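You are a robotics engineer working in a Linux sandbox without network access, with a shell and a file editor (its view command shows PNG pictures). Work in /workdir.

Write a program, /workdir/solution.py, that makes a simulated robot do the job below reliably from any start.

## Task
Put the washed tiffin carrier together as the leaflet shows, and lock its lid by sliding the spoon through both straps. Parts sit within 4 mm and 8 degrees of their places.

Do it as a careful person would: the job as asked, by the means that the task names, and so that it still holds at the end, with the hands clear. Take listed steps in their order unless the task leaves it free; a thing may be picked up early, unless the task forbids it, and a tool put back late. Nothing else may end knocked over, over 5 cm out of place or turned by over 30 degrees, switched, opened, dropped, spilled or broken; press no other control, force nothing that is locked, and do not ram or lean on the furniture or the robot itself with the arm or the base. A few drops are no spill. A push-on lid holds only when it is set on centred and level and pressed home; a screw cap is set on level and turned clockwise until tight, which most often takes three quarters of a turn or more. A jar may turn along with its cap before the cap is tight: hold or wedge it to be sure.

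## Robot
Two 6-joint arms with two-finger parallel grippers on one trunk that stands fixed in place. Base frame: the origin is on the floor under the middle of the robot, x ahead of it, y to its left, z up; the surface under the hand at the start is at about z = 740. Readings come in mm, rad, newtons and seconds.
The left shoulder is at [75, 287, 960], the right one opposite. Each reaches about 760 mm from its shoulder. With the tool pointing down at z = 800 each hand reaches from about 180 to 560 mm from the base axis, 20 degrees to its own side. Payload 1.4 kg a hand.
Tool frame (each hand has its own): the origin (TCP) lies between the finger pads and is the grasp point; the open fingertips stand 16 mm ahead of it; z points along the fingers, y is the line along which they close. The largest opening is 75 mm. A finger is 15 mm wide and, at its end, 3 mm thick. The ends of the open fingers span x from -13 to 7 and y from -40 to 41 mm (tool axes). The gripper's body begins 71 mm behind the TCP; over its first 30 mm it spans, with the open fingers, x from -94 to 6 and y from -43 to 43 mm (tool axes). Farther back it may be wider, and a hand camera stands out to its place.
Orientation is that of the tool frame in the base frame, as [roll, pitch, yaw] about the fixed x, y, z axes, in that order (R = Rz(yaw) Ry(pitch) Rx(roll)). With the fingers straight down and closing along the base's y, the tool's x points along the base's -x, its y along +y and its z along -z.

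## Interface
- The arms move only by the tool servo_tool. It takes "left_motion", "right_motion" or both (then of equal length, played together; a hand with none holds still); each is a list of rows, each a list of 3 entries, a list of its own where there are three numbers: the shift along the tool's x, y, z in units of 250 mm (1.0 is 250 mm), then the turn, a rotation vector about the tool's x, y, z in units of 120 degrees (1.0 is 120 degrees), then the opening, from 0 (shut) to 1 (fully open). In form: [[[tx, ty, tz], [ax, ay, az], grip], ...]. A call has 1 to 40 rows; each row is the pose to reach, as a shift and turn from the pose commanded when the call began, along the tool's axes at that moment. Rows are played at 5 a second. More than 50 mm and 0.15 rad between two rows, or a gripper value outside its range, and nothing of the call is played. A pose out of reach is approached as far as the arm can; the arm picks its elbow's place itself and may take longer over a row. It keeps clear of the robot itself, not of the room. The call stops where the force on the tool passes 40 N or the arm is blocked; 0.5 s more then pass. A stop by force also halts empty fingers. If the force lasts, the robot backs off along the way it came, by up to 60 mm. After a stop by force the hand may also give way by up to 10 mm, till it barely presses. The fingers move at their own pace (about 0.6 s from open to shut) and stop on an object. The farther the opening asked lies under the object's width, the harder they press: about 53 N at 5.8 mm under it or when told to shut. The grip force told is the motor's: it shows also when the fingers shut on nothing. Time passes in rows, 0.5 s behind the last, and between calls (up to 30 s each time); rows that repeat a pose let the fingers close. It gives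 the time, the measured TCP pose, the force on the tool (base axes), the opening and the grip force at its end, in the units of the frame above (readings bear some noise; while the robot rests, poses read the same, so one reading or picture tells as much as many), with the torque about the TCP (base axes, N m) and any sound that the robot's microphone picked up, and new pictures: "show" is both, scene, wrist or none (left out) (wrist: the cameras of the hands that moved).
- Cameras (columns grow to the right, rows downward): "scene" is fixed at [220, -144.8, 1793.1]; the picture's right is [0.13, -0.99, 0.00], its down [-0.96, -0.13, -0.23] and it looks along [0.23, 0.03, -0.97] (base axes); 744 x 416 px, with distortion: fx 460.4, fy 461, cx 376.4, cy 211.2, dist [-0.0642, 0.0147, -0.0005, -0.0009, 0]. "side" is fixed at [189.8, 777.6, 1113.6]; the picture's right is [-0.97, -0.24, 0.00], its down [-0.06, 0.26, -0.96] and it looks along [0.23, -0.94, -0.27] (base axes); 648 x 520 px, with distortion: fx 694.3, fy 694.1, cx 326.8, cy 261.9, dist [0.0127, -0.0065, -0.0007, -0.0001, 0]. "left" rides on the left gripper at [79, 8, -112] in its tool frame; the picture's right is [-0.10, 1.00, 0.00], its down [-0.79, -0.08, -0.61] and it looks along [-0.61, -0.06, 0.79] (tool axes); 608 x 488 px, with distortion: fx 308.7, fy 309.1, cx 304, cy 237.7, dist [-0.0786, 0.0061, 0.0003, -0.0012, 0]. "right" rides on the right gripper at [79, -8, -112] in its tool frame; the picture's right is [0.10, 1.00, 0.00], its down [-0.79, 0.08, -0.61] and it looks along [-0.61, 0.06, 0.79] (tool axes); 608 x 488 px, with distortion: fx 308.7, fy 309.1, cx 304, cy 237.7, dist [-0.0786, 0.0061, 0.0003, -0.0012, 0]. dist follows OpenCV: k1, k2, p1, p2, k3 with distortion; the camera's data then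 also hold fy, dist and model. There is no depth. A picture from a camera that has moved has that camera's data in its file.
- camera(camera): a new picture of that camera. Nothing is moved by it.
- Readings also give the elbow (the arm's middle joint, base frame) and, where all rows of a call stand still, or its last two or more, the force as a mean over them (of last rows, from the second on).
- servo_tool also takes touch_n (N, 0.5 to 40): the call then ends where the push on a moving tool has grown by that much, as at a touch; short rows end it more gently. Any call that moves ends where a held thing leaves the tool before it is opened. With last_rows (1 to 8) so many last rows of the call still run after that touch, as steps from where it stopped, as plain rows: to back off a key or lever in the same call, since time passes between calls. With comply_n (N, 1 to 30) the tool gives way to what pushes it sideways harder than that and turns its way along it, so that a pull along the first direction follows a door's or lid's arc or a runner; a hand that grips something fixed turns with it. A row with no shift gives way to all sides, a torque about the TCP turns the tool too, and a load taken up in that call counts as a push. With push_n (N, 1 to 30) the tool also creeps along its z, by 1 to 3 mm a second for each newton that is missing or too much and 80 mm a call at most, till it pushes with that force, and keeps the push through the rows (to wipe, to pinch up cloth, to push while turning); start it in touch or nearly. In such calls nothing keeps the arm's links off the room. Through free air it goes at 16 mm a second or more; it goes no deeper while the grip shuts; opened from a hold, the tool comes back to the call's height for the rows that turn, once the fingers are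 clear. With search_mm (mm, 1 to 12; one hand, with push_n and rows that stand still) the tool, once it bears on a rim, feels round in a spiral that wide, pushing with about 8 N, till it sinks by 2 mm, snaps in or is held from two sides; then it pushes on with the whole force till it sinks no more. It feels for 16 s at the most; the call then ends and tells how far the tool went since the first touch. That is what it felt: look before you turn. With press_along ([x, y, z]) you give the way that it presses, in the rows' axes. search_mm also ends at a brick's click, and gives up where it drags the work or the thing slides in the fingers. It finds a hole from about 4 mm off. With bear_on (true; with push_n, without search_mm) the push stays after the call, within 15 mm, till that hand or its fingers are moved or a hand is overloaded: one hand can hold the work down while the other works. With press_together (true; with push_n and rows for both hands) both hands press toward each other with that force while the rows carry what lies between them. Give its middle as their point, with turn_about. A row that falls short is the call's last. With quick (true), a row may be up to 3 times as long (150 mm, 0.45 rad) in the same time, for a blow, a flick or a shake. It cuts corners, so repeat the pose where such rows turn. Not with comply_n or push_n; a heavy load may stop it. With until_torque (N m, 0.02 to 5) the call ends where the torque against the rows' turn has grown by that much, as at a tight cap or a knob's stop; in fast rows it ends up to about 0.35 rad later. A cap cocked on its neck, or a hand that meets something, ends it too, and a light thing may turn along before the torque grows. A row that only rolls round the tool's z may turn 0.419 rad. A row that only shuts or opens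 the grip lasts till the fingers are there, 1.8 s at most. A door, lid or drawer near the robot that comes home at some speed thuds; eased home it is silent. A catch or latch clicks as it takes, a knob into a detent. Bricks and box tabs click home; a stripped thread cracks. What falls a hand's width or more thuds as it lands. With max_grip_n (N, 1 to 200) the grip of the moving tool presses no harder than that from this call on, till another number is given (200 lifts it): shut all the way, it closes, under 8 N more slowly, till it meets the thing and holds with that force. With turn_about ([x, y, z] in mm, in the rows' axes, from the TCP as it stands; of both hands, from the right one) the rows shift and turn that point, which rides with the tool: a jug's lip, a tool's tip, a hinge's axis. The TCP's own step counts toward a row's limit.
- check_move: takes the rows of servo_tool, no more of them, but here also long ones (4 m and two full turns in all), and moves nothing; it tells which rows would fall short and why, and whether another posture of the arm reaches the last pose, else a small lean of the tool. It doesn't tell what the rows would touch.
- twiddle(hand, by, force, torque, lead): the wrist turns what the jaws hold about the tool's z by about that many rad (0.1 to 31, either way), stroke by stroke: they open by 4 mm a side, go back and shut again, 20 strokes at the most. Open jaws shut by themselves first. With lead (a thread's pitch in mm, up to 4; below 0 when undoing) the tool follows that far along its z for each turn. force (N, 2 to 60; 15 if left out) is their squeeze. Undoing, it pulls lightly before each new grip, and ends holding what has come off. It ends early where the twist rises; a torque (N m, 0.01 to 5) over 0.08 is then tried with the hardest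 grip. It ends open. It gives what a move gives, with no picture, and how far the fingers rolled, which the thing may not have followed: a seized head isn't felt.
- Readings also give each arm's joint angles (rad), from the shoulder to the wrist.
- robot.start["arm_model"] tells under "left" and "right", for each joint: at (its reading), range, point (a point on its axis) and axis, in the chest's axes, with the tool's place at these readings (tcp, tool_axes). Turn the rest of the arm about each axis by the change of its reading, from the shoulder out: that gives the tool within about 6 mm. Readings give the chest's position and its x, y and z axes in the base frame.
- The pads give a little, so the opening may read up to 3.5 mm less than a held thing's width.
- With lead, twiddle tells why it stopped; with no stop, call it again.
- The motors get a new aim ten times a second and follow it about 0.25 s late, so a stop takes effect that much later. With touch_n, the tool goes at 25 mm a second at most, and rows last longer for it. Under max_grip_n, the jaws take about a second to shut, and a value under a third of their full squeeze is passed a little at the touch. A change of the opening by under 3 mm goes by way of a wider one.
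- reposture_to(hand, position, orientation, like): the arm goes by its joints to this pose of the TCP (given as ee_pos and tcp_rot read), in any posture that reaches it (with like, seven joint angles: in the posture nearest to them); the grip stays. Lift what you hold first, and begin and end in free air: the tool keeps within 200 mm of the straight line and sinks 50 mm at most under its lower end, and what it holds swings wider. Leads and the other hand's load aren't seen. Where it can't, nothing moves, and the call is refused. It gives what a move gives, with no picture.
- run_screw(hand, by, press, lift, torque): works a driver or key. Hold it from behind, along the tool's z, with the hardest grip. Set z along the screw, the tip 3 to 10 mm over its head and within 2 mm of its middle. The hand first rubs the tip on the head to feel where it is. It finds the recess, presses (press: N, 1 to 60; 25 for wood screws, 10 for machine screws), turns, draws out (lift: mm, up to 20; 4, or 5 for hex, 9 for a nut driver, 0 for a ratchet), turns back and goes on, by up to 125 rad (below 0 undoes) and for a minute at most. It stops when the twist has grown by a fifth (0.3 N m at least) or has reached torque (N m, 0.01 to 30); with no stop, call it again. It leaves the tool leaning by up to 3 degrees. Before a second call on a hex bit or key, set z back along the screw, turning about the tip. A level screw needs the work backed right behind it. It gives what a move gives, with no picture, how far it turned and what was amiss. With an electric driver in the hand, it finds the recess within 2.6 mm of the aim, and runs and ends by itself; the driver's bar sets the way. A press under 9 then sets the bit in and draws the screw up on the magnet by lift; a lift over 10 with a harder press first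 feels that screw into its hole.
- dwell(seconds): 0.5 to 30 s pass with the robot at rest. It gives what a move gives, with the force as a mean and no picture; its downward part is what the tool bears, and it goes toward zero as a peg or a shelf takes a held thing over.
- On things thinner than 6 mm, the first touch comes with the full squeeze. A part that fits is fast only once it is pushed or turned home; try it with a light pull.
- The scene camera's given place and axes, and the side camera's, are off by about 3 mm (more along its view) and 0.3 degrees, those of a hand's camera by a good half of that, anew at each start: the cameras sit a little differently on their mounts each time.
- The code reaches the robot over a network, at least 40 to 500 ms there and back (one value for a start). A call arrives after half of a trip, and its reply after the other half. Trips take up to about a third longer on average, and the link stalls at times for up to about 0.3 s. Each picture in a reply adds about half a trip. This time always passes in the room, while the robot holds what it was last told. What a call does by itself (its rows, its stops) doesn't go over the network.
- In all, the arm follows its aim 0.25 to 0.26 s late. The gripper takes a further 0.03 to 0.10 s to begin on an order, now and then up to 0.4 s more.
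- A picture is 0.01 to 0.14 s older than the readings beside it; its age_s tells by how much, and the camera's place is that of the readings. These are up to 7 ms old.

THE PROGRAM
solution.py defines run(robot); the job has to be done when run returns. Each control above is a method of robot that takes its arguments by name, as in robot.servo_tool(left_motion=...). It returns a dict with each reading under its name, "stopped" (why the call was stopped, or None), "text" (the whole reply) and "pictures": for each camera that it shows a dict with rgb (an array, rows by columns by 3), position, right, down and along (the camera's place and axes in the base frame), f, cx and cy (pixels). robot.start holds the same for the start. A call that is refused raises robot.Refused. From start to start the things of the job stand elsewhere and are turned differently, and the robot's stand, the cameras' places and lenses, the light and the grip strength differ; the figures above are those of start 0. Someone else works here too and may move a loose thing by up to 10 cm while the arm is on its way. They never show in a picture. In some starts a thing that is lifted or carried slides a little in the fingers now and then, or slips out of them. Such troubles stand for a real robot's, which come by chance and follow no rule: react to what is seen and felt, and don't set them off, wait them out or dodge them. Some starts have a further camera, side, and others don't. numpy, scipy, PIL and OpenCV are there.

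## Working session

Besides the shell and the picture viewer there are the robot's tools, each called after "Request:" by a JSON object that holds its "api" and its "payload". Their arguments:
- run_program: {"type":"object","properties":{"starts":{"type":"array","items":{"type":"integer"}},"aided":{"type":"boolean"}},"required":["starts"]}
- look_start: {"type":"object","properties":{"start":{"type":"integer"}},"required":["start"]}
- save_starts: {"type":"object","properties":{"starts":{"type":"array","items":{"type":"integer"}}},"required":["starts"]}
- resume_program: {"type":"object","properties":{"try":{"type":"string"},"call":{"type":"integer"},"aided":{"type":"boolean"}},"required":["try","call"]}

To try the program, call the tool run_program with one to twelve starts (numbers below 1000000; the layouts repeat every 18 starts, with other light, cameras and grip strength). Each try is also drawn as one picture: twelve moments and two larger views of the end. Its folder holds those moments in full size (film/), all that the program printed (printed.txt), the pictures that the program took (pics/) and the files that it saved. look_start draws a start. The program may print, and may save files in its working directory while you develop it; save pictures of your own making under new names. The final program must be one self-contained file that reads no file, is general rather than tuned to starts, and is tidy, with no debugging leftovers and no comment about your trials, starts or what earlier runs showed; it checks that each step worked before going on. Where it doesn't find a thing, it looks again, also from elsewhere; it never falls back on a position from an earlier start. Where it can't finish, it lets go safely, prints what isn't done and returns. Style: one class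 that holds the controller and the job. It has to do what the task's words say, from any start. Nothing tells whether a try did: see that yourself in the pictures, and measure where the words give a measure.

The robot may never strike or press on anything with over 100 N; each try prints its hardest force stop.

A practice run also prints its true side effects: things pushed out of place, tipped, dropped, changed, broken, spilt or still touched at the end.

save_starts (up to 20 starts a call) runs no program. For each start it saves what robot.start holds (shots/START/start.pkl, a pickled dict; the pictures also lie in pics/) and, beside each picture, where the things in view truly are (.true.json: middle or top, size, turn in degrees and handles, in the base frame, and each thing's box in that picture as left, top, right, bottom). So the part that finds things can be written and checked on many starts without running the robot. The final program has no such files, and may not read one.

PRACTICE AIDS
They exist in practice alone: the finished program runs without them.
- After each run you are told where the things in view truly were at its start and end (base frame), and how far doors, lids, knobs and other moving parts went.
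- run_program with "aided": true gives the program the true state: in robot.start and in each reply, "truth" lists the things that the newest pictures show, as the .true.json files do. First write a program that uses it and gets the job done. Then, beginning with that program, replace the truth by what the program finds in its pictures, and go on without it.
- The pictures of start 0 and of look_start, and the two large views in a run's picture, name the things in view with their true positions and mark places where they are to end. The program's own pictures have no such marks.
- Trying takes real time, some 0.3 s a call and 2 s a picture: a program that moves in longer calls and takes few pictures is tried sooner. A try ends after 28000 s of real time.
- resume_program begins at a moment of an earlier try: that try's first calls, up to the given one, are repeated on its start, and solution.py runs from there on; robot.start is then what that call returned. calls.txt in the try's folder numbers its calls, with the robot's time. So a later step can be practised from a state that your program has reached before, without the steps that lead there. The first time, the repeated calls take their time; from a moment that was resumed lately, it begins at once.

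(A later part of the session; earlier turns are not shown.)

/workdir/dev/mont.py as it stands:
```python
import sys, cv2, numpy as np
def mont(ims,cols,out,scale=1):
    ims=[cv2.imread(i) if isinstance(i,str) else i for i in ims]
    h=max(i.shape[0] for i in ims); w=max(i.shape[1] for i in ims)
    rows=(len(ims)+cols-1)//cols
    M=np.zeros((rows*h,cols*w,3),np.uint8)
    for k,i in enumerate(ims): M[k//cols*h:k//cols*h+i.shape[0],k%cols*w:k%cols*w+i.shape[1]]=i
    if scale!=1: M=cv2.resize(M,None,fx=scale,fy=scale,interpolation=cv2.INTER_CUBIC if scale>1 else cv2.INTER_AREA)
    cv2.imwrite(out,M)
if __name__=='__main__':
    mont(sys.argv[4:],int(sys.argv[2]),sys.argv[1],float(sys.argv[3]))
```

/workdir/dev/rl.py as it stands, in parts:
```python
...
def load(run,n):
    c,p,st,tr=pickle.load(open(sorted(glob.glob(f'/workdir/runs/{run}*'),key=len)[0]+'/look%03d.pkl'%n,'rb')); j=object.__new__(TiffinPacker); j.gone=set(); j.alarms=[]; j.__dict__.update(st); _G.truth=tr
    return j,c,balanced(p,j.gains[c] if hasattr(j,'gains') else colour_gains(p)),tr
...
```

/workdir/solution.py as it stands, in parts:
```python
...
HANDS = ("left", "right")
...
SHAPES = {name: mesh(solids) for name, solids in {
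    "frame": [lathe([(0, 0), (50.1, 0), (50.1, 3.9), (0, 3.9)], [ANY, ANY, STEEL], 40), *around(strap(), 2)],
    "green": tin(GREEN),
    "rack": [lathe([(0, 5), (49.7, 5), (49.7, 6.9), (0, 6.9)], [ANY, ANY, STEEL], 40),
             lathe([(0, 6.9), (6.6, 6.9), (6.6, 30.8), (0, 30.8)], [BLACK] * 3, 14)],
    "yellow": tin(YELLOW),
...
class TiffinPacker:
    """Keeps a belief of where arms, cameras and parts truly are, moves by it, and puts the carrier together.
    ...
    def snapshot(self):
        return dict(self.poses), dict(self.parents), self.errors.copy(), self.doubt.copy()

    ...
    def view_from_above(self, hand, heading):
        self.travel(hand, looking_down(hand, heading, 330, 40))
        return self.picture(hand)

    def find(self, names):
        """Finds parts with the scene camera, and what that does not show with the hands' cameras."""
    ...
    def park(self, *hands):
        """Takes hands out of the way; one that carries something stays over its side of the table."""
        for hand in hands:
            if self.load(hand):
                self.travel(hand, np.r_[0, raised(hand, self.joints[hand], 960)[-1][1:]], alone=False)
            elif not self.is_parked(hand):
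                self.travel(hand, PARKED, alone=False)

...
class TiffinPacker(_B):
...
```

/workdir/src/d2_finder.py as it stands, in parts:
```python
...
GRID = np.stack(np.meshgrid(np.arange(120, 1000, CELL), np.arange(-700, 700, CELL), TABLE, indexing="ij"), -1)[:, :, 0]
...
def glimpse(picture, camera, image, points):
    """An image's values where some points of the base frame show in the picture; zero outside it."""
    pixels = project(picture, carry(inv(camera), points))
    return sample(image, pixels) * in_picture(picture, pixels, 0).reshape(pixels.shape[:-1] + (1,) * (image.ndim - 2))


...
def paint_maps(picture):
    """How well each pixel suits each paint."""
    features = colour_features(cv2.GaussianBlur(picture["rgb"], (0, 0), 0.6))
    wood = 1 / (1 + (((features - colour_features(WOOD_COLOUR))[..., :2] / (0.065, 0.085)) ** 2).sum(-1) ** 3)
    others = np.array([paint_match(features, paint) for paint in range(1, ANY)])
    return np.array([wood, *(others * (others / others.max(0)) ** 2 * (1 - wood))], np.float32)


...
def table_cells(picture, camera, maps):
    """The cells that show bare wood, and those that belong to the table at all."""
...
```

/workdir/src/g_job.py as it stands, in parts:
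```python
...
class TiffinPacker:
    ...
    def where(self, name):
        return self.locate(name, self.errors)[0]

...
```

View /workdir/v/a.png

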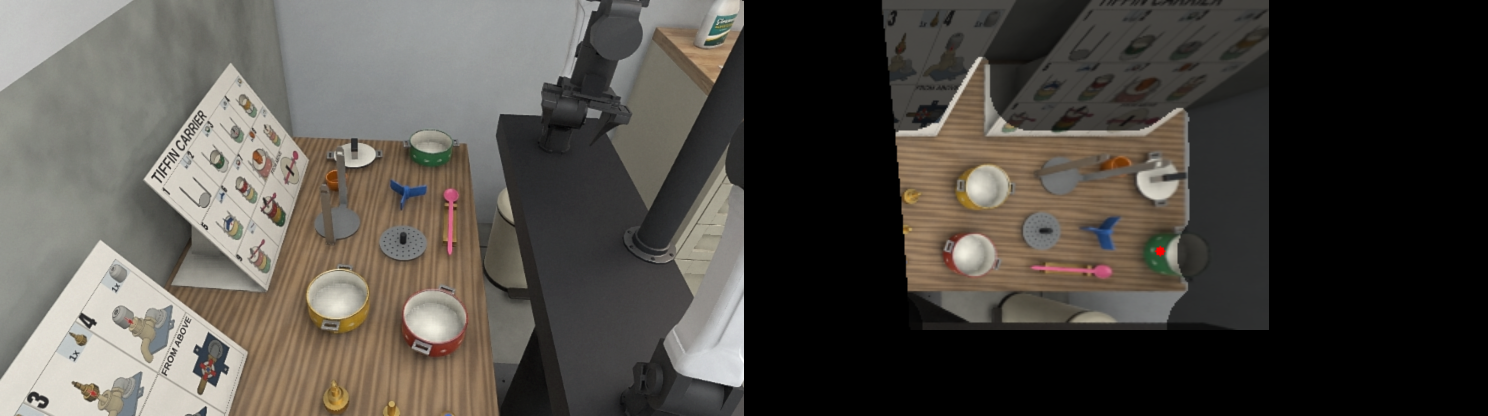

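```bash
cd /workdir && cat /tmp/bash_jobs.1000/68edb1933232/stdout | tail -3; cat dev/build.py; tail -30 dev/debug.py; sed -n '/def install/,$p' src/g_job.py
```

```text
[ 328.   -411.    740.15] -174.0
True
[(0.72, array([688.,  28.]), 42), (0.72, array([688.,  28.]), 138), (0.63, array([688.,  28.]), 66), (0.71, array([ 500., -376.]), 72), (0.69, array([ 500., -376.]), 102), (0.69, array([ 500., -376.]), 48), (0.7, array([ 608., -468.]), 0), (0.66, array([ 608., -468.]), 150), (0.61, array([ 608., -468.]), 60), (0.7, array([ 324., -392.]), 78), (0.69, array([ 324., -392.]), 108), (0.68, array([ 324., -392.]), 48), (0.69, array([716.,  48.]), 0), (0.61, array([716.,  48.]), 24), (0.56, array([716.,  48.]), 90)]
import glob,sys,pickle
s=''.join(open(f).read() for f in sorted(glob.glob('/workdir/src/*.py')))
if 'final' not in sys.argv: s+=open('/workdir/dev/debug.py').read()
if 'resume' in sys.argv:
    d=sorted(glob.glob(f'/workdir/runs/{sys.argv[2]}*'),key=len)[0]; n=int(sys.argv[3])
    s+='RESUME=%r\n'%pickle.dumps(pickle.load(open(d+'/look%03d.pkl'%n,'rb'))[2])
    print(d.split('/')[-1],'call',[l for l in open(d+'/calls.txt') if 'camera' in l][n].strip())
open('/workdir/solution.py','w').write(s); compile(s,'solution.py','exec'); print(len(s.splitlines()),'lines')
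            _G.calls+=(len(c)+39)//40
            if r.get('sound') or r.get('sounds'): _say('SOUND',r.get('sound') or r.get('sounds'))
    def follow(self,h,way,learn=True):
        q0=self.joints[h].copy(); c0=self.commands[h].copy(); _B.follow(self,h,way,learn)
        _G.sends.append((h,len(way),learn and h not in self.jolted,self.load(h) and (self.load(h),self.poses[self.load(h)]),q0,c0,np.array(way[-1]),self.commands[h].copy(),self.joints[h].copy(),np.array(way)))
    def settle(self,h,tool,spot,tol,tries=8):
        def m(): T=inv(spot)@self.where(h)@inv(tool)@spot; return _p(T)
        a=m(); n=len(_G.sends); _B.settle(self,h,tool,spot,tol,tries); n=len(_G.sends)-n
        _say('settle',a,*(['x%d'%n,m()] if n else []))
    def put(self,h,name,goal,tolerance=None,*a,**k):
        _B.put(self,h,name,goal,tolerance,*a,**k)
        if tolerance is None: _say('put',_p(inv(goal)@self.where(name)),'F',self.reading[h+'_force'])
    def grip(self,h,o):
        def tell(w):
            n=self.load(h)
            if o and n in ('cup','rack','divider') and norm(self.in_frame(n)[:2,3])<20:
                tr={_TN[t['name']]:t for t in self.robot.camera(camera=h).get('truth') or [] if t['name'] in _TN}
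                if n in tr and 'frame' in tr: _say(w,n,'world est',_f((self.where(n)-self.where('frame'))[:3,3]-(0,0,SEATS[n])),'true',_f((_tp(tr[n])-_tp(tr['frame']))[:3,3]-(0,0,SEATS[n]),0),tr[n]['tilt'],'tin',tr[self.top()]['centre'],'toolx',_f(self.where(h)[:2,0]))
        _B.grip(self,h,o); _say('grip',h,o,'->',self.reading[h+'_grip_width'],self.reading[h+'_grasp_force'])
    def plan(self,name,source,goals):
        t=_tm.process_time(); r=_B.plan(self,name,source,goals)
        if (source is None or np.allclose(source,self.where(name))) and not (source is not None and goals[0][0] is source): _say('plan',name,*(('%.1f'%r.cost,r.hand,_f(r.hold[:3,3],0),'tilt %.0f'%(180-lean_of(r.hold)/DEG),_f(r.goal[:3,3],0)) if r else [None]),'%.1fs'%(_tm.process_time()-t))
        return r
def run(robot):
    if 'RESUME' in globals():
        job=object.__new__(TiffinPacker); job.gone=set(); job.alarms=[]; job.__dict__.update(_pk.loads(RESUME)); job.robot=robot; job.survey=lambda:0; job.station_frame=lambda:1; job.done=[]; job.insist=lambda n,f=job.insist,d=[n for n in ORDER if job.parents[n]=="frame"]: n in d or f(n)
    else: job=TiffinPacker(robot)
    try: job.run()
    except Exception: _say(_tb.format_exc()); print(_tb.format_exc()[-200:])
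    _say('END t',job.reading['t'],'cpu',round(_tm.process_time()),'pics',len(_G.pics),job.done); _pk.dump(_G.sends,open('sends.pkl','wb'))
    def install(self, name):
        """Takes a part from wherever it is to its place in the frame, and tells whether it sits there."""
        if self.with_contents("frame") == ["frame"] and not any(self.station_frame() for _ in range(4)):
            raise RuntimeError("the frame does not stand where it can be filled")
        if self.parents[name] == "frame" and self.inspect(name):
            return True
        if self.parents[name] not in HANDS:
            self.pick(name, self.seats(name))
        plan = self.route(name, self.seats(name))
        if not plan.direct:
            self.set_down(name, plan)
            return False
        hand = plan.hand
        self.attach(name, hand, yaw_of(self.where("frame")) - yaw_of(plan.goal))
        (self.slide if name == "spoon" else self.lower)(hand, name)
        self.grip(hand, self.clear_opening)
        self.attach(name, "frame")
        self.loosen(name, RELEASED)
        self.jostle()
        self.rise(hand, max(60, TABLE + STRAP_TOP + 25 - self.where(hand)[2, 3]))
        return all(self.look(camera, name) for camera in (HANDS if name == "spoon" else [hand])) and self.sits(name)

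    def inspect(self, name):
        """Takes a second look, from both sides, at a part in the frame that did not seem to sit."""
        seen = False
        self.loosen(name, 2 * np.array(RELEASED))
        for hand in HANDS:
            self.view_of(hand, name)
            seen |= self.look(hand, name)
        if not seen:
            self.attach(name, None)
            raise RuntimeError(f"the {name} is not seen in the frame")
        return self.sits(name)

    def move_to(self, name, goals):
        if self.parents[name] not in HANDS:
            self.pick(name, goals)
        self.set_down(name, self.route(name, goals))

    def station_frame(self):
        """Tells whether the frame stands free, in reach of both arms and in line with the spoon; else sees to it."""
        efforts = {name: self.effort(name) for name in ORDER[:-1] if self.parents[name] is None}
        in_way = {name: ndimage.distance_transform_edt(~footprint(self.points_of(name)), CELL) < 76 for name in efforts}
        frame, spoon = self.where("frame"), self.where("spoon")
        by_bowl = np.min([norm(GRID - carry(spoon, (x, 0, 0)), axis=2) for x in (100, 160)], 0) < 130
        cost = ((norm(GRID[..., :2] - STATION, axis=2) / 45) ** 2 + 8 * by_bowl
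                + sum(in_way[name] * (1.3 + effort / 10) for name, effort in efforts.items()))
        room_cost = cost + 100 * (self.elbow_room("frame", *efforts) < 70)
        bowl_side = np.pi / 2 * np.sign(spoon[1, 0])
        here = np.unravel_index(norm(GRID - frame[:3, 3], axis=2).argmin(), cost.shape)
        good = (not self.parents["frame"] and cost[here] < room_cost.min() + 2.5
                and abs(wrap(yaw_of(frame) - bowl_side, np.pi)) < 35 * DEG)
        cell = here if good else np.unravel_index(ndimage.maximum_filter(room_cost, 3).argmin(), cost.shape)
        station = GRID[cell][:2]
        if not self.parents["frame"]:
            hemmed = self.hemmed_in(on_table("frame", *station, yaw_of(frame) if good else bowl_side), efforts)
            to_clear = [name for name in efforts if in_way[name][cell] or name in hemmed]
            if to_clear or not good:
                for name in [*filter(None, map(self.load, HANDS)), *to_clear]:
                    self.move_to(name, self.spare_places(name, station))
        if not good:
            goals = [(on_table("frame", *station, side + off * DEG), (off / 15) ** 2)
                     for side in (bowl_side, -bowl_side) for off in range(-30, 31, 10)]
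            self.move_to("frame", [(goal, shift(z=40) @ goal, dislike) for goal, dislike in goals])
        elif np.cos(yaw_of(frame) - bowl_side) < 0:
            self.attach("frame", None, np.pi)
        return good

    def back_off(self, hand):
        """Brings a hand, with what it holds, into free air; gives the name of a part that it has lost."""
        name = self.load(hand)
        self.grip(hand, self.openings[hand])
        lost = name if self.is_empty(hand) else None
        if lost:
            self.attach(name, None)
        elif name:
            self.loosen(name, SLID, hand)
            self.look(hand, name)
            if self.locks(name):
                self.put(hand, name, self.where(name) @ shift(SPOON_START - self.in_frame(name)[0, 3]))
        if not self.load(hand):
            self.grip(hand, max(self.openings[hand], self.clear_opening))
        lowest = self.where(self.load(hand) or hand)[2, 3]
        self.rise(hand, TABLE + STRAP_TOP + 20 - lowest)
        return lost

    def recover(self):
        """After a mishap: lifts the hands clear and finds out where everything is."""
        for hand in HANDS:
            if not self.is_parked(hand):
                lost = self.back_off(hand)
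                if lost in ORDER and norm(self.in_frame(lost)[:2, 3]) < 30:
                    self.assume(lost, shift(z=SEATS[lost]) @ turn(z=yaw_of(self.in_frame(lost))), UNSETTLED, "frame")
                    if not self.look(hand, lost):
                        self.attach(lost, None)
        self.take_stock()

    def take_stock(self):
        """Checks that the standing parts are where they are believed to be, and finds those that are not."""
        self.park(*HANDS)
        picture = self.picture("scene")
        seen = self.fit("scene", picture)
        missing = [name for name in self.known() if name not in seen and not self.parents[name]]
        if missing:
            self.find(missing)

    def insist(self, name):
        """Works at one part till it sits."""
        troubles = []
        for _ in range(8):
            try:
                if troubles and troubles[-1]:
                    self.recover()
                if troubles[-2:] == [True, True] and self.parents[name] in HANDS:
                    self.move_to(name, self.spare_places(name))
                if self.install(name):
                    return
                troubles.append(False)
            except (RuntimeError, self.robot.Refused) as trouble:
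                print(f"Trying again: {trouble}.")
                troubles.append(True)
        raise RuntimeError(f"the {name} could not be put in its place")

    def let_go(self):
        """Sets down whatever the hands still hold, and takes them out of the way."""
        for hand in HANDS:
            with contextlib.suppress(RuntimeError, self.robot.Refused):
                if not self.is_parked(hand):
                    self.back_off(hand)
                if name := self.load(hand):
                    self.move_to(name, self.spare_places(name))
                self.park(hand)

    def run(self):
        try:
            self.survey()
            for name in ORDER:
                self.insist(name)
                self.done.append(name)
            self.park(*HANDS)
        except (RuntimeError, self.robot.Refused) as trouble:
            self.let_go()
            print(f"Stopped: {trouble}. Not done: {', '.join(name for name in ORDER if name not in self.done)}.")


def run(robot):
    TiffinPacker(robot).run()
```

```bash
cd /workdir && python3 dev/build.py && cat >> solution.py <<'E'
def run(robot):
    job=TiffinPacker(robot); job.find(list(SHAPES)); b=job.snapshot()
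    for lookout, hand in itertools.product(LOOKOUTS, HANDS):
        job.view_from_above(hand,*lookout); job.park(hand)
E
sleep 200; cat /tmp/bash_jobs.1000/68edb1933232/stdout | tail -1 | cut -c1-2500
```

```text
1802 lines
98 0 15s miss red(0.76,44); 9 13s miss green(0.78,50); 11 17s WRONG yellow 179 9 sup0.62 WRONG divider 530 46 sup0.65; 12 12s WRONG spoon 24 -180 sup0.88; 15 10s miss green(0.78,79) miss spoon(0.87,35); 22 6s WRONG divider 644 -53 sup0.72 WRONG red 11 6 sup0.85; 26 6s miss spoon(0.88,28); 34 13s WRONG divider 617 4 sup0.68; 36 17s WRONG frame 101 50 sup0.61; 38 11s miss yellow(0.80,66); 39 7s miss spoon(0.81,29); 41 11s WRONG divider 37 -46 sup0.61; 44 11s WRONG yellow 148 -16 sup0.61; 45 10s miss green(0.80,31); 48 5s WRONG divider 656 -35 sup0.64; 54 16s miss cup(0.84,43); 60 13s WRONG divider 617 -3 sup0.66 miss frame(0.86,52); 61 6s WRONG divider 617 49 sup0.63; 66 19s WRONG rack 367 -1 sup0.63; 72 11s miss red(0.77,47); 78 11s WRONG cup 26 -2 sup0.62 miss yellow(0.83,95); 83 9s miss green(0.82,129); 84 9s miss yellow(0.81,61); 94 10s WRONG divider 591 -55 sup0.63
```

Request:
{"api": "run_program", "payload": {"starts": [83,42,93,94,95,96,97,98,99,100], "aided": true}}

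```text
start 83: the program ran to its end; ended at 145 s after 52 calls; force stops 0; side effects: none; picture: runs/042_start83/film.png
truly, at the start (base frame, mm): tiffin frame middle [533.0, 20.0, 820.0], turned 153.0 degrees; green tin middle [335.0, -244.0, 763.0], turned -3.0 degrees; yellow tin middle [519.0, 207.0, 763.0], turned -6.0 degrees; red tin middle [321.0, 196.0, 763.0], turned -65.0 degrees; rice rack middle [369.0, 28.0, 755.0], turned -89.0 degrees; divider middle [379.0, -92.0, 755.0], turned 171.0 degrees; sauce cup middle [576.0, -173.0, 754.0], turned 62.0 degrees; tiffin lid middle [536.0, -300.0, 762.0], turned 1.0 degrees; long spoon middle [269.0, -46.0, 757.0], turned -90.0 degrees; spoon rest middle [269.0, -43.0, 748.0], turned -90.0 degrees; thumb nut middle [306.0, 380.0, 748.0], turned -90.0 degrees; new washer middle [391.0, 375.0, 759.0], turned -90.0 degrees; knurled headgear middle [476.0, 365.0, 778.0], turned -90.0 degrees
truly, at the end (base frame, mm): tiffin frame middle [533.0, 20.0, 820.0], turned 153.0 degrees; green tin middle [335.0, -244.0, 763.0], turned -3.0 degrees; yellow tin middle [519.0, 207.0, 763.0], turned -6.0 degrees; red tin middle [321.0, 196.0, 763.0], turned -65.0 degrees; rice rack middle [369.0, 28.0, 755.0], turned -89.0 degrees; divider middle [379.0, -92.0, 755.0], turned 171.0 degrees; sauce cup middle [576.0, -173.0, 754.0], turned 62.0 degrees; tiffin lid middle [536.0, -300.0, 762.0], turned 1.0 degrees; long spoon middle [269.0, -46.0, 757.0], turned -90.0 degrees; spoon rest middle [269.0, -43.0, 748.0], turned -90.0 degrees; thumb nut middle [306.0, 380.0, 748.0], turned -90.0 degrees; cross handle middle [311.0, 625.0, 746.0], turned -75.0 degrees; new washer middle [391.0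, 375.0, 759.0], turned -90.0 degrees

start 42: the program ran to its end; ended at 161 s after 56 calls; force stops 0; side effects: none; picture: runs/042_start42/film.png
truly, at the start (base frame, mm): tiffin frame middle [533.0, -137.0, 820.0], turned -95.0 degrees; green tin middle [328.0, -411.0, 763.0], turned -174.0 degrees; yellow tin middle [497.0, 85.0, 763.0], turned 87.0 degrees; red tin middle [327.0, 118.0, 763.0], turned -110.0 degrees; rice rack middle [387.0, -85.0, 755.0], turned -88.0 degrees; divider middle [394.0, -244.0, 755.0], turned -41.0 degrees; sauce cup middle [552.0, -268.0, 754.0], turned -43.0 degrees; tiffin lid middle [523.0, -388.0, 762.0], turned 7.0 degrees; long spoon middle [287.0, -148.0, 757.0], turned -93.0 degrees; spoon rest middle [287.0, -145.0, 748.0], turned -93.0 degrees; thumb nut middle [306.0, 280.0, 748.0], turned -90.0 degrees; new washer middle [391.0, 275.0, 759.0], turned -90.0 degrees; knurled headgear middle [476.0, 265.0, 778.0], turned -90.0 degrees; tiffin leaflet middle [735.0, -150.0, 873.0], turned -90.0 degrees
truly, at the end (base frame, mm): tiffin frame middle [533.0, -137.0, 820.0], turned -95.0 degrees; green tin middle [328.0, -411.0, 763.0], turned -174.0 degrees; yellow tin middle [497.0, 85.0, 763.0], turned 87.0 degrees; red tin middle [327.0, 118.0, 763.0], turned -110.0 degrees; rice rack middle [387.0, -85.0, 755.0], turned -88.0 degrees; divider middle [394.0, -244.0, 755.0], turned -41.0 degrees; sauce cup middle [552.0, -268.0, 754.0], turned -43.0 degrees; tiffin lid middle [523.0, -388.0, 762.0], turned 7.0 degrees; long spoon middle [287.0, -148.0, 757.0], turned -93.0 degrees; spoon rest middle [287.0, -145.0, 748.0], turned -93.0 degrees; cross handle middle [311.0, 525.0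, 746.0], turned -75.0 degrees; thumb nut middle [306.0, 280.0, 748.0], turned -90.0 degrees; scrap tray middle [441.0, 565.0, 753.0], turned -88.0 degrees

start 93: the program ran to its end; ended at 139 s after 52 calls; force stops 0; side effects: none; picture: runs/042_start93/film.png
truly, at the start (base frame, mm): tiffin frame middle [593.0, -86.0, 820.0], turned -100.0 degrees; green tin middle [402.0, -342.0, 763.0], turned -1.0 degrees; yellow tin middle [529.0, 114.0, 763.0], turned 89.0 degrees; red tin middle [372.0, 167.0, 763.0], turned -178.0 degrees; rice rack middle [437.0, -55.0, 755.0], turned -98.0 degrees; divider middle [439.0, -199.0, 755.0], turned -33.0 degrees; sauce cup middle [544.0, -229.0, 754.0], turned -168.0 degrees; tiffin lid middle [571.0, -332.0, 762.0], turned -1.0 degrees; long spoon middle [338.0, -122.0, 757.0], turned -90.0 degrees; spoon rest middle [338.0, -118.0, 748.0], turned -90.0 degrees; thumb nut middle [356.0, 330.0, 748.0], turned -90.0 degrees; new washer middle [441.0, 325.0, 759.0], turned -90.0 degrees; knurled headgear middle [526.0, 315.0, 778.0], turned -90.0 degrees
truly, at the end (base frame, mm): tiffin frame middle [593.0, -86.0, 820.0], turned -100.0 degrees; green tin middle [402.0, -342.0, 763.0], turned -1.0 degrees; yellow tin middle [529.0, 114.0, 763.0], turned 89.0 degrees; red tin middle [372.0, 167.0, 763.0], turned -178.0 degrees; rice rack middle [437.0, -55.0, 755.0], turned -98.0 degrees; divider middle [439.0, -199.0, 755.0], turned -33.0 degrees; sauce cup middle [544.0, -229.0, 754.0], turned -168.0 degrees; tiffin lid middle [571.0, -332.0, 762.0], turned -1.0 degrees; long spoon middle [338.0, -122.0, 757.0], turned -90.0 degrees; spoon rest middle [338.0, -118.0, 748.0], turned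 -90.0 degrees; cross handle middle [361.0, 575.0, 746.0], turned -75.0 degrees; thumb nut middle [356.0, 330.0, 748.0], turned -90.0 degrees

start 94: the program ran to its end; ended at 142 s after 52 calls; force stops 0; side effects: none; picture: runs/042_start94/film.png
truly, at the start (base frame, mm): tiffin frame middle [487.0, -46.0, 820.0], turned 1.0 degrees; green tin middle [292.0, -336.0, 763.0], turned -93.0 degrees; yellow tin middle [439.0, 198.0, 763.0], turned 87.0 degrees; red tin middle [277.0, 147.0, 763.0], turned -6.0 degrees; rice rack middle [339.0, -50.0, 755.0], turned -88.0 degrees; divider middle [351.0, -189.0, 755.0], turned -148.0 degrees; sauce cup middle [488.0, -183.0, 754.0], turned 21.0 degrees; tiffin lid middle [468.0, -347.0, 762.0], turned -106.0 degrees; long spoon middle [248.0, -126.0, 757.0], turned -88.0 degrees; spoon rest middle [248.0, -123.0, 748.0], turned -88.0 degrees; thumb nut middle [256.0, 330.0, 748.0], turned -90.0 degrees; new washer middle [341.0, 325.0, 759.0], turned -90.0 degrees; knurled headgear middle [426.0, 315.0, 778.0], turned -90.0 degrees; tiffin leaflet middle [685.0, -100.0, 873.0], turned -90.0 degrees
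truly, at the end (base frame, mm): tiffin frame middle [487.0, -46.0, 820.0], turned 1.0 degrees; green tin middle [292.0, -336.0, 763.0], turned -93.0 degrees; yellow tin middle [439.0, 198.0, 763.0], turned 87.0 degrees; red tin middle [277.0, 147.0, 763.0], turned -6.0 degrees; rice rack middle [339.0, -50.0, 755.0], turned -88.0 degrees; divider middle [351.0, -189.0, 755.0], turned -148.0 degrees; sauce cup middle [488.0, -183.0, 754.0], turned 21.0 degrees; tiffin lid middle [468.0, -347.0, 762.0], turned -106.0 degrees; long spoon middle [248.0, -126.0, 757.0], turned -88.0 degrees; spoon rest middle [248.0, -123.0, 748.0], turned -88.0 degrees; cross handle middle [261.0, 575.0, 746.0], turned -75.0 degrees; thumb nut middle [256.0, 330.0, 748.0], turned -90.0 degrees; new washer middle [341.0, 325.0, 759.0], turned -90.0 degrees; scrap tray middle [391.0, 615.0, 753.0], turned -88.0 degrees; knurled headgear middle [426.0, 315.0, 778.0], turned -90.0 degrees

start 95: the program crashed; ended at 323 s after 52 calls; force stops 0; side effects: none; picture: runs/042_start95/film.png
truly, at the start (base frame, mm): tiffin frame middle [446.0, 0.0, 820.0], turned -90.0 degrees; green tin middle [290.0, -231.0, 763.0], turned -58.0 degrees; yellow tin middle [495.0, 237.0, 763.0], turned -107.0 degrees; red tin middle [286.0, 284.0, 763.0], turned 114.0 degrees; rice rack middle [322.0, 88.0, 755.0], turned -98.0 degrees; divider middle [309.0, -67.0, 755.0], turned 8.0 degrees; sauce cup middle [540.0, 32.0, 754.0], turned 100.0 degrees; tiffin lid middle [476.0, -168.0, 762.0], turned -2.0 degrees; long spoon middle [225.0, -4.0, 757.0], turned -94.0 degrees; spoon rest middle [225.0, -1.0, 748.0], turned -94.0 degrees; new washer middle [341.0, 425.0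, 759.0], turned -90.0 degrees; knurled headgear middle [426.0, 415.0, 778.0], turned -90.0 degrees; thumb nut middle [256.0, 430.0, 748.0], turned -90.0 degrees; tiffin leaflet middle [685.0, 0.0, 873.0], turned -90.0 degrees
truly, at the end (base frame, mm): tiffin frame middle [446.0, 0.0, 820.0], turned -90.0 degrees; green tin middle [290.0, -231.0, 763.0], turned -58.0 degrees; yellow tin middle [495.0, 237.0, 763.0], turned -107.0 degrees; red tin middle [286.0, 284.0, 763.0], turned 114.0 degrees; rice rack middle [322.0, 88.0, 755.0], turned -98.0 degrees; divider middle [309.0, -67.0, 755.0], turned 8.0 degrees; sauce cup middle [540.0, 32.0, 754.0], turned 100.0 degrees; tiffin lid middle [476.0, -168.0, 762.0], turned -2.0 degrees; long spoon middle [225.0, -4.0, 757.0], turned -94.0 degrees; spoon rest middle [225.0, -1.0, 748.0], turned -94.0 degrees; thumb nut middle [256.0, 430.0, 748.0], turned -90.0 degrees; cross handle middle [261.0, 675.0, 746.0], turned -75.0 degrees; new washer middle [341.0, 425.0, 759.0], turned -90.0 degrees; knurled headgear middle [426.0, 415.0, 778.0], turned -90.0 degrees; scrap tray middle [391.0, 715.0, 753.0], turned -88.0 degrees
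Traceback (most recent call last):
  File "solution.py", line 1804, in run
    job=TiffinPacker(robot); job.find(list(SHAPES)); b=job.snapshot()
                             ~~~~~~~~^^^^^^^^^^^^^^
  File "solution.py", line 1724, in g
    try: return f(self,*a,**k)
                ~^^^^^^^^^^^^^
  File "solution.py", line 1095, in find
    raise RuntimeError("cannot find: " + ", ".join(sorted(missing)))
RuntimeError: cannot find: green, rack, red, spoon

start 96: the program ran to its end; ended at 149 s after 52 calls; force stops 0; side effects: none; picture: runs/042_start96/film.png
truly, at the start (base frame, mm): tiffin frame middle [533.0, -137.0, 820.0], turned -95.0 degrees; green tin middle [328.0, -411.0, 763.0], turned -174.0 degrees; yellow tin middle [497.0, 85.0, 763.0], turned 87.0 degrees; red tin middle [327.0, 118.0, 763.0], turned -110.0 degrees; rice rack middle [387.0, -85.0, 755.0], turned -88.0 degrees; divider middle [394.0, -244.0, 755.0], turned -41.0 degrees; sauce cup middle [552.0, -268.0, 754.0], turned -43.0 degrees; tiffin lid middle [523.0, -388.0, 762.0], turned 7.0 degrees; long spoon middle [287.0, -148.0, 757.0], turned -93.0 degrees; spoon rest middle [287.0, -145.0, 748.0], turned -93.0 degrees; thumb nut middle [306.0, 280.0, 748.0], turned -90.0 degrees; new washer middle [391.0, 275.0, 759.0], turned -90.0 degrees; knurled headgear middle [476.0, 265.0, 778.0], turned -90.0 degrees
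truly, at the end (base frame, mm): tiffin frame middle [533.0, -137.0, 820.0], turned -95.0 degrees; green tin middle [328.0, -411.0, 763.0], turned -174.0 degrees; yellow tin middle [497.0, 85.0, 763.0], turned 87.0 degrees; red tin middle [327.0, 118.0, 763.0], turned -110.0 degrees; rice rack middle [387.0, -85.0, 755.0], turned -88.0 degrees; divider middle [394.0, -244.0, 755.0], turned -41.0 degrees; sauce cup middle [552.0, -268.0, 754.0], turned -43.0 degrees; tiffin lid middle [523.0, -388.0, 762.0], turned 7.0 degrees; long spoon middle [287.0, -148.0, 757.0], turned -93.0 degrees; spoon rest middle [287.0, -145.0, 748.0], turned -93.0 degrees; cross handle middle [311.0, 525.0, 746.0], turned -75.0 degrees; thumb nut middle [306.0, 280.0, 748.0], turned -90.0 degrees; scrap tray middle [441.0, 565.0, 753.0], turned -88.0 degrees

start 97: the program ran to its end; ended at 142 s after 52 calls; force stops 0; side effects: none; picture: runs/042_start97/film.png
truly, at the start (base frame, mm): tiffin frame middle [542.0, -80.0, 820.0], turned -91.0 degrees; green tin middle [338.0, -406.0, 763.0], turned 143.0 degrees; yellow tin middle [500.0, 149.0, 763.0], turned -96.0 degrees; red tin middle [335.0, 141.0, 763.0], turned 122.0 degrees; rice rack middle [420.0, -128.0, 755.0], turned -90.0 degrees; divider middle [359.0, -249.0, 755.0], turned -91.0 degrees; sauce cup middle [509.0, -244.0, 754.0], turned -124.0 degrees; tiffin lid middle [539.0, -381.0, 762.0], turned -6.0 degrees; long spoon middle [269.0, -119.0, 757.0], turned -95.0 degrees; spoon rest middle [269.0, -116.0, 748.0], turned -95.0 degrees; thumb nut middle [306.0, 280.0, 748.0], turned -90.0 degrees; new washer middle [391.0, 275.0, 759.0], turned -90.0 degrees; knurled headgear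 middle [476.0, 265.0, 778.0], turned -90.0 degrees
truly, at the end (base frame, mm): tiffin frame middle [542.0, -80.0, 820.0], turned -91.0 degrees; green tin middle [338.0, -406.0, 763.0], turned 143.0 degrees; yellow tin middle [500.0, 149.0, 763.0], turned -96.0 degrees; red tin middle [335.0, 141.0, 763.0], turned 122.0 degrees; rice rack middle [420.0, -128.0, 755.0], turned -90.0 degrees; divider middle [359.0, -249.0, 755.0], turned -91.0 degrees; sauce cup middle [509.0, -244.0, 754.0], turned -124.0 degrees; tiffin lid middle [539.0, -381.0, 762.0], turned -6.0 degrees; long spoon middle [269.0, -119.0, 757.0], turned -95.0 degrees; spoon rest middle [269.0, -116.0, 748.0], turned -95.0 degrees; cross handle middle [311.0, 525.0, 746.0], turned -75.0 degrees; thumb nut middle [306.0, 280.0, 748.0], turned -90.0 degrees; scrap tray middle [441.0, 565.0, 753.0], turned -88.0 degrees

start 98: the program ran to its end; ended at 153 s after 52 calls; force stops 0; side effects: none; picture: runs/042_start98/film.png
truly, at the start (base frame, mm): tiffin frame middle [567.0, -133.0, 820.0], turned -84.0 degrees; green tin middle [359.0, -391.0, 763.0], turned -154.0 degrees; yellow tin middle [559.0, 84.0, 763.0], turned 76.0 degrees; red tin middle [391.0, 138.0, 763.0], turned 113.0 degrees; rice rack middle [421.0, -101.0, 755.0], turned -91.0 degrees; divider middle [417.0, -238.0, 755.0], turned -36.0 degrees; sauce cup middle [539.0, -304.0, 754.0], turned 130.0 degrees; tiffin lid middle [737.0, -349.0, 762.0], turned -8.0 degrees; long spoon middle [312.0, -132.0, 757.0], turned -92.0 degrees; spoon rest middle [312.0, -129.0, 748.0], turned -92.0 degrees; thumb nut middle [356.0, 280.0, 748.0], turned -90.0 degrees; new washer middle [441.0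, 275.0, 759.0], turned -90.0 degrees; knurled headgear middle [526.0, 265.0, 778.0], turned -90.0 degrees
truly, at the end (base frame, mm): tiffin frame middle [567.0, -133.0, 820.0], turned -84.0 degrees; green tin middle [359.0, -391.0, 763.0], turned -154.0 degrees; yellow tin middle [559.0, 84.0, 763.0], turned 76.0 degrees; red tin middle [391.0, 138.0, 763.0], turned 113.0 degrees; rice rack middle [421.0, -101.0, 755.0], turned -91.0 degrees; divider middle [417.0, -238.0, 755.0], turned -36.0 degrees; sauce cup middle [539.0, -304.0, 754.0], turned 130.0 degrees; tiffin lid middle [737.0, -349.0, 762.0], turned -8.0 degrees; long spoon middle [312.0, -132.0, 757.0], turned -92.0 degrees; spoon rest middle [312.0, -129.0, 748.0], turned -92.0 degrees; cross handle middle [361.0, 525.0, 746.0], turned -75.0 degrees; thumb nut middle [356.0, 280.0, 748.0], turned -90.0 degrees

start 99: the program ran to its end; ended at 140 s after 52 calls; force stops 0; side effects: none; picture: runs/042_start99/film.png
truly, at the start (base frame, mm): tiffin frame middle [625.0, -170.0, 820.0], turned 135.0 degrees; green tin middle [442.0, -325.0, 763.0], turned -56.0 degrees; yellow tin middle [581.0, 205.0, 763.0], turned -85.0 degrees; red tin middle [407.0, 175.0, 763.0], turned -123.0 degrees; rice rack middle [466.0, -29.0, 755.0], turned -89.0 degrees; divider middle [600.0, 50.0, 755.0], turned 75.0 degrees; sauce cup middle [451.0, -172.0, 754.0], turned -122.0 degrees; tiffin lid middle [626.0, -329.0, 762.0], turned 4.0 degrees; long spoon middle [370.0, -87.0, 757.0], turned -96.0 degrees; thumb nut middle [406.0, 330.0, 748.0], turned -90.0 degrees; cross handle middle [411.0, 575.0, 746.0], turned -75.0 degrees; new washer middle [491.0, 325.0, 759.0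], turned -90.0 degrees; knurled headgear middle [576.0, 315.0, 778.0], turned -90.0 degrees; scrap tray middle [541.0, 615.0, 753.0], turned -88.0 degrees; bell cover middle [646.0, 400.0, 760.0], turned -90.0 degrees
truly, at the end (base frame, mm): tiffin frame middle [625.0, -170.0, 820.0], turned 135.0 degrees; green tin middle [442.0, -325.0, 763.0], turned -56.0 degrees; yellow tin middle [581.0, 205.0, 763.0], turned -85.0 degrees; red tin middle [407.0, 175.0, 763.0], turned -123.0 degrees; rice rack middle [466.0, -29.0, 755.0], turned -89.0 degrees; divider middle [600.0, 50.0, 755.0], turned 75.0 degrees; sauce cup middle [451.0, -172.0, 754.0], turned -122.0 degrees; tiffin lid middle [626.0, -329.0, 762.0], turned 4.0 degrees; long spoon middle [370.0, -87.0, 757.0], turned -96.0 degrees; spoon rest middle [371.0, -84.0, 748.0], turned -96.0 degrees; cross handle middle [411.0, 575.0, 746.0], turned -75.0 degrees; thumb nut middle [406.0, 330.0, 748.0], turned -90.0 degrees

start 100: the program ran to its end; ended at 149 s after 52 calls; force stops 0; side effects: none; picture: runs/042_start100/film.png
truly, at the start (base frame, mm): tiffin frame middle [526.0, 59.0, 820.0], turned 168.0 degrees; green tin middle [298.0, -299.0, 763.0], turned -18.0 degrees; yellow tin middle [481.0, 264.0, 763.0], turned -179.0 degrees; red tin middle [296.0, 205.0, 763.0], turned -131.0 degrees; rice rack middle [373.0, 16.0, 755.0], turned -85.0 degrees; divider middle [374.0, -153.0, 755.0], turned -10.0 degrees; sauce cup middle [525.0, -128.0, 754.0], turned -118.0 degrees; tiffin lid middle [512.0, -319.0, 762.0], turned 163.0 degrees; long spoon middle [271.0, -48.0, 757.0], turned -91.0 degrees; new washer middle [391.0, 375.0, 759.0], turned -90.0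 degrees; thumb nut middle [306.0, 380.0, 748.0], turned -90.0 degrees; knurled headgear middle [476.0, 365.0, 778.0], turned -90.0 degrees; spoon rest middle [271.0, -45.0, 748.0], turned -91.0 degrees; bell cover middle [546.0, 450.0, 760.0], turned -90.0 degrees
truly, at the end (base frame, mm): tiffin frame middle [526.0, 59.0, 820.0], turned 168.0 degrees; green tin middle [298.0, -299.0, 763.0], turned -18.0 degrees; yellow tin middle [481.0, 264.0, 763.0], turned -179.0 degrees; red tin middle [296.0, 205.0, 763.0], turned -131.0 degrees; rice rack middle [373.0, 16.0, 755.0], turned -85.0 degrees; divider middle [374.0, -153.0, 755.0], turned -10.0 degrees; sauce cup middle [525.0, -128.0, 754.0], turned -118.0 degrees; tiffin lid middle [512.0, -319.0, 762.0], turned 163.0 degrees; long spoon middle [271.0, -48.0, 757.0], turned -91.0 degrees; spoon rest middle [271.0, -45.0, 748.0], turned -91.0 degrees; thumb nut middle [306.0, 380.0, 748.0], turned -90.0 degrees; cross handle middle [311.0, 625.0, 746.0], turned -75.0 degrees; new washer middle [391.0, 375.0, 759.0], turned -90.0 degrees
```

```bash
cd /workdir && cat > dev/tb.py <<'E'
exec(open('/workdir/dev/rl.py').read().split("if __name__")[0])
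j,c,p,tr=load(sys.argv[1],0)
eye=j.where('scene camera'); maps=paint_maps(p)
wood,table=table_cells(p,eye,maps); print(j.gains,eye[:3,3])
rgb=glimpse(p,eye,p['rgb'],GRID)
im=rgb[:,:,::-1].clip(0,255).astype(np.uint8).copy()
b=im.copy(); b[wood]=(0,255,0); b[~table]//=3
mont([p['rgb'][:,:,::-1].clip(0,255).astype(np.uint8)]+[cv2.resize(x[::-1,::-1],None,fx=1.8,fy=1.8) for x in (b,)],2,'/workdir/v/a.png')
E
python3 dev/tb.py 042_start95; grep -v FAIL runs/042_start95/log.txt | head -20 | cut -c1-150
```

```text
{'scene': array([1.16, 1.15, 1.09], dtype=float32), 'left': array([1.06, 1.05, 1.01], dtype=float32), 'right': array([1.02, 1.  , 0.95], dtype=float32)} [  53.2  648.  1437.6]
> find frame,green,rack,yellow,divider,red,cup,lid,spoon c0 t0
 > search scene  frame,green,rack,yellow,divider,red,cup,lid,spoon c4 t11
  fit#0 scene OK div:38/52/0
  fit#0 scene OK yel:21/60/38
  fit#0 scene OK div:23/56/0
  fit#0 scene OK yel:18/71/0
  fit#0 scene OK red:18/70/0
  fit#0 scene OK div:38/52/0
  fit#0 scene OK yel:21/60/38
  fit#0 scene OK div:23/56/0
  fit#0 scene OK yel:18/71/0
 fit#1 left OK yel:80/48/39
 > search left  cup,divider,frame,green,lid,rack,red,spoon c7 t28
  fit#1 left OK yel:81/48/43
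  fit#1 left OK fra:133/81/78
  fit#1 left OK cup:38/88/0
 fit#2 right OK fra:128/82/80 yel?137/32/44 cup:77/82/0
 > search right  divider,green,lid,rack,red,spoon c11 t58
  fit#2 right OK fra:127/82/79 yel?137/32/42 cup:75/82/0
  fit#2 right OK yel?137/31/41 lid:88/88/88
```

View /workdir/v/a.png

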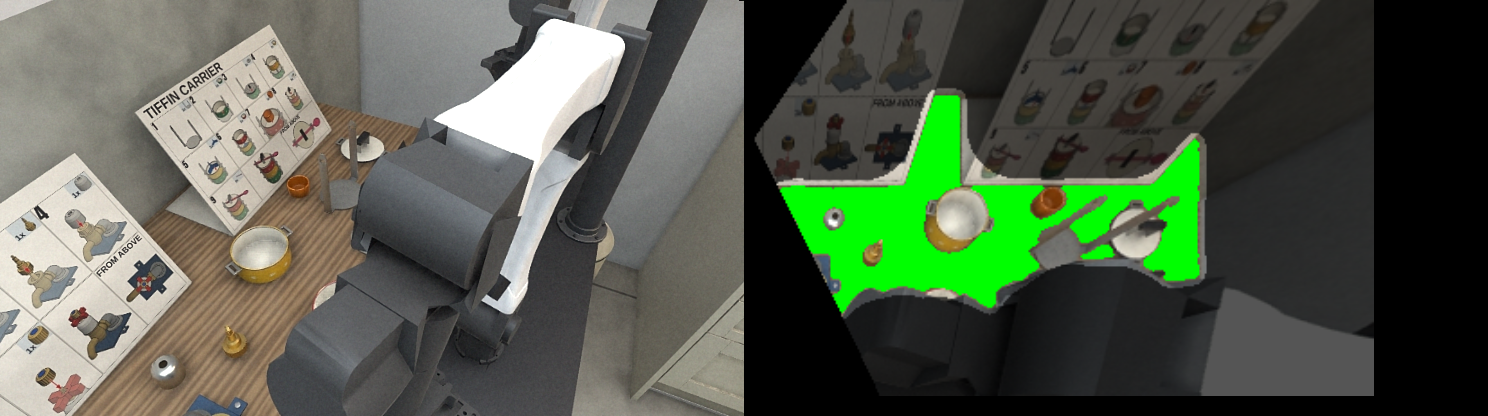

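```bash
cd /workdir && cat > /tmp/t1.py <<'E'
exec(open('/workdir/dev/rl.py').read().split("if __name__")[0])
import json
P=[]
for s in range(98):
    d=json.load(open(f'/workdir/shots/{s}/pics/000_scene.json')); P.append((s,*np.round(d['position']).astype(int)))
P=np.array(P); P=P[np.argsort(P[:,2])]
print(' | '.join('%d:%d,%d,%d'%tuple(r) for r in P))
E
python3 /tmp/t1.py; cat src/c2_hand.py; grep -n "def arm_screens" -A16 src/*.py; grep -n "def clutter" -A14 src/*.py; grep -n "def footprint" -A8 src/*.py; grep -n "self.bare\|self.table\|self.clutter\|PARKED\|is_parked\|\"scene\"" src/*.py
```

```text
78:16,-770,1382 | 27:316,-761,1446 | 59:190,-640,1439 | 43:489,-592,2061 | 79:201,-387,1741 | 30:146,-306,1747 | 84:188,-298,1760 | 2:75,-288,2111 | 96:648,-282,1740 | 33:599,-276,1741 | 24:230,-255,1772 | 26:586,-251,1829 | 60:35,-234,2088 | 38:134,-198,1774 | 56:263,-196,1774 | 11:164,-188,1768 | 72:210,-183,1768 | 10:665,-165,1772 | 44:37,-164,2108 | 15:656,-147,1746 | 0:220,-145,1793 | 64:407,-128,2175 | 37:182,-116,1795 | 1:151,-114,1720 | 61:500,-114,1799 | 71:494,-106,1794 | 34:360,-101,1790 | 31:229,-96,1809 | 17:178,-84,1774 | 55:148,-82,1790 | 3:642,-77,1754 | 48:625,-77,2106 | 32:280,-73,1799 | 20:238,-64,1820 | 82:151,-56,1779 | 12:438,-55,1778 | 25:475,-45,1797 | 65:115,-37,1767 | 80:254,-34,1805 | 68:706,-30,1770 | 85:183,-25,1801 | 67:571,-18,2182 | 29:730,-12,1733 | 57:249,-11,1755 | 94:402,-5,2164 | 6:697,-5,1726 | 91:244,2,1765 | 39:469,18,1772 | 23:157,18,1763 | 69:206,25,1782 | 47:83,31,2120 | 88:720,34,1719 | 16:666,36,1741 | 49:587,40,1826 | 53:85,40,2105 | 70:663,42,1741 | 40:607,45,2132 | 22:429,48,2158 | 21:272,54,1758 | 86:233,54,1869 | 89:390,66,1787 | 19:257,66,1817 | 81:230,75,1784 | 51:160,77,1765 | 52:536,93,1768 | 7:656,96,1735 | 62:256,110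,1780 | 36:179,111,1771 | 18:193,112,1774 | 35:200,118,1754 | 75:704,120,1708 | 50:152,134,1842 | 63:287,146,1838 | 28:179,152,1786 | 4:473,153,1776 | 8:94,153,2095 | 54:-23,158,2073 | 93:135,176,2061 | 76:-18,179,2087 | 46:619,182,1768 | 87:15,184,2073 | 66:215,184,1719 | 9:292,190,1752 | 90:131,193,1834 | 5:604,193,1717 | 13:224,220,1784 | 73:130,221,2128 | 45:222,243,1802 | 74:121,248,2116 | 92:212,269,1764 | 41:429,270,2101 | 77:47,282,2069 | 58:295,346,2092 | 14:62,377,2137 | 42:385,570,1428 | 97:359,631,1352 | 95:53,648,1438 | 83:598,689,1369
def finger(margin):
    """One finger with its pad on y = 0, grown by a margin."""
    cuts = [plate(x0 - margin, 6 + margin, -margin, y1 + margin, z) for x0, y1, z in
            ((-85, 25, -71), (-41, 19, -40), (-21, 7, -10), (-2, 2.5, 16 + margin))]
    return [block(low, high, BLACK) for low, high in zip(cuts, cuts[1:])]


FINGERS = (mesh(finger(2.5)), mesh([[([(x, -y, z) for x, y, z in corners[::-1]], paint) for corners, paint in solid]
                                    for solid in finger(2.5)]))
PALM = mesh([box(-96, 9, -58, 58, -130, -64, BLACK)])
CUFF = mesh([box(-110, 115, -70, 70, -230, -90, BLACK)])
LIMB = mesh([box(-70, 70, -60, 60, -60, 330, BLACK)])


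def hand_screens(tool, opening):
    return [(PALM, tool), (FINGERS[0], tool @ shift(y=opening / 2)), (FINGERS[1], tool @ shift(y=-opening / 2))]


src/e_arm.py:59:def arm_screens(hand, joints):
src/e_arm.py-60-    """Boxes round the upper arm, the forearm and the wrist, and their poses."""
src/e_arm.py-61-    tool, points, axes = linkage(hand, joints)
src/e_arm.py-62-    alongs = unit(np.diff(points[1:4], axis=0))
src/e_arm.py-63-    return [(CUFF, tool), *((LIMB, pose(point, np.c_[np.cross(axes[1], along), axes[1], along]))
src/e_arm.py-64-                            for point, along in zip(points[1:], alongs))]
src/e_arm.py-65-
src/e_arm.py-66-
src/e_arm.py-67-def leeway(joints):
src/e_arm.py-68-    """How far the nearest joint is from its end; below zero the posture cannot be reached."""
src/e_arm.py-69-    return np.minimum(joints - JOINT_LOW, JOINT_HIGH - joints).min(-1)
src/e_arm.py-70-
src/e_arm.py-71-
src/e_arm.py-72-def pointing(heading, tilt=0.0):
src/e_arm.py-73-    """The fingers down, the camera behind them, then tilted to point along the heading."""
src/e_arm.py-74-    return turn(z=heading) @ turn(y=np.pi - tilt)
src/e_arm.py-75-
src/f_plan.py:137:def clutter(bare):
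src/f_plan.py-138-    """Points on whatever else stands on or behind the table, taken to be the taller the wider it is."""
src/f_plan.py-139-    behind_front_edge = np.cumsum(bare, 0) > 5
src/f_plan.py-140-    depth = ndimage.distance_transform_edt(ndimage.binary_opening(behind_front_edge & ~bare), CELL)
src/f_plan.py-141-    tops = GRID + np.multiply.outer(np.minimum(15 + 3.5 * depth, 70 + 1.7 * depth), (0, 0, 1))
src/f_plan.py-142-    return tops[::3, ::3][((depth > 0) & (depth < 125))[::3, ::3]]
src/f_plan.py-143-
src/f_plan.py-144-
src/f_plan.py:130:def footprint(points):
src/f_plan.py-131-    """The cells inside the hull of some points."""
src/f_plan.py-132-    cells = np.zeros(GRID.shape[:2], np.uint8)
src/f_plan.py-133-    index = np.rint((points[:, 1::-1] - GRID[0, 0, 1::-1]) / CELL).astype(np.int32)
src/f_plan.py-134-    return cv2.fillConvexPoly(cells, cv2.convexHull(index), 1) > 0
src/f_plan.py-135-
src/f_plan.py-136-
src/f_plan.py-137-def clutter(bare):
src/f_plan.py-138-    """Points on whatever else stands on or behind the table, taken to be the taller the wider it is."""
src/g_job.py:3:PARKED = np.array([1.3, -0.3, 1.9, 1.3, 0.0, 0.0])
src/g_job.py:47:        self.gains = {camera: colour_gains(pictures[camera]) for camera in ("scene", *HANDS)}
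src/g_job.py:49:        self.poses["scene camera"] = camera_pose(pictures["scene"])
src/g_job.py:57:        self.table = self.bare = self.clutter = self.rest = None
src/g_job.py:157:            if camera == "scene":
src/g_job.py:239:        self.fit("scene", self.picture("scene"))
src/g_job.py:259:            places = free(name, GRID[self.table]) + (0, 0, REST_HEIGHT if name == "spoon" else rise)
src/g_job.py:300:        picture = self.picture("scene")
src/g_job.py:301:        if self.table is None:
src/g_job.py:303:            self.table = table_cells(picture, eye, paint_maps(picture))[1]
src/g_job.py:304:        missing = set(names) - set(self.search("scene", picture, names))
src/g_job.py:319:        self.bare = table_cells(picture, eye, paint_maps(picture))[0]
src/g_job.py:323:            self.bare |= ndimage.binary_dilation(footprint(hidden), iterations=2) & self.table
src/g_job.py:324:        self.clutter = np.r_[clutter(self.bare), self.rest]
src/g_job.py:325:        self.bare &= ~footprint(self.rest)
src/g_job.py:432:        return np.concatenate([TRUNK, *points] + [self.clutter] * (self.clutter is not None))
src/g_job.py:455:    def is_parked(self, hand):
src/g_job.py:456:        return abs(self.joints[hand] - PARKED).max() < 0.1
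src/g_job.py:463:            elif not self.is_parked(hand):
src/g_job.py:464:                self.travel(hand, PARKED, alone=False)
src/g_job.py:560:        free = self.bare.copy()
src/g_job.py:863:            if not self.is_parked(hand):
src/g_job.py:874:        picture = self.picture("scene")
src/g_job.py:875:        seen = self.fit("scene", picture)
src/g_job.py:901:                if not self.is_parked(hand):
```

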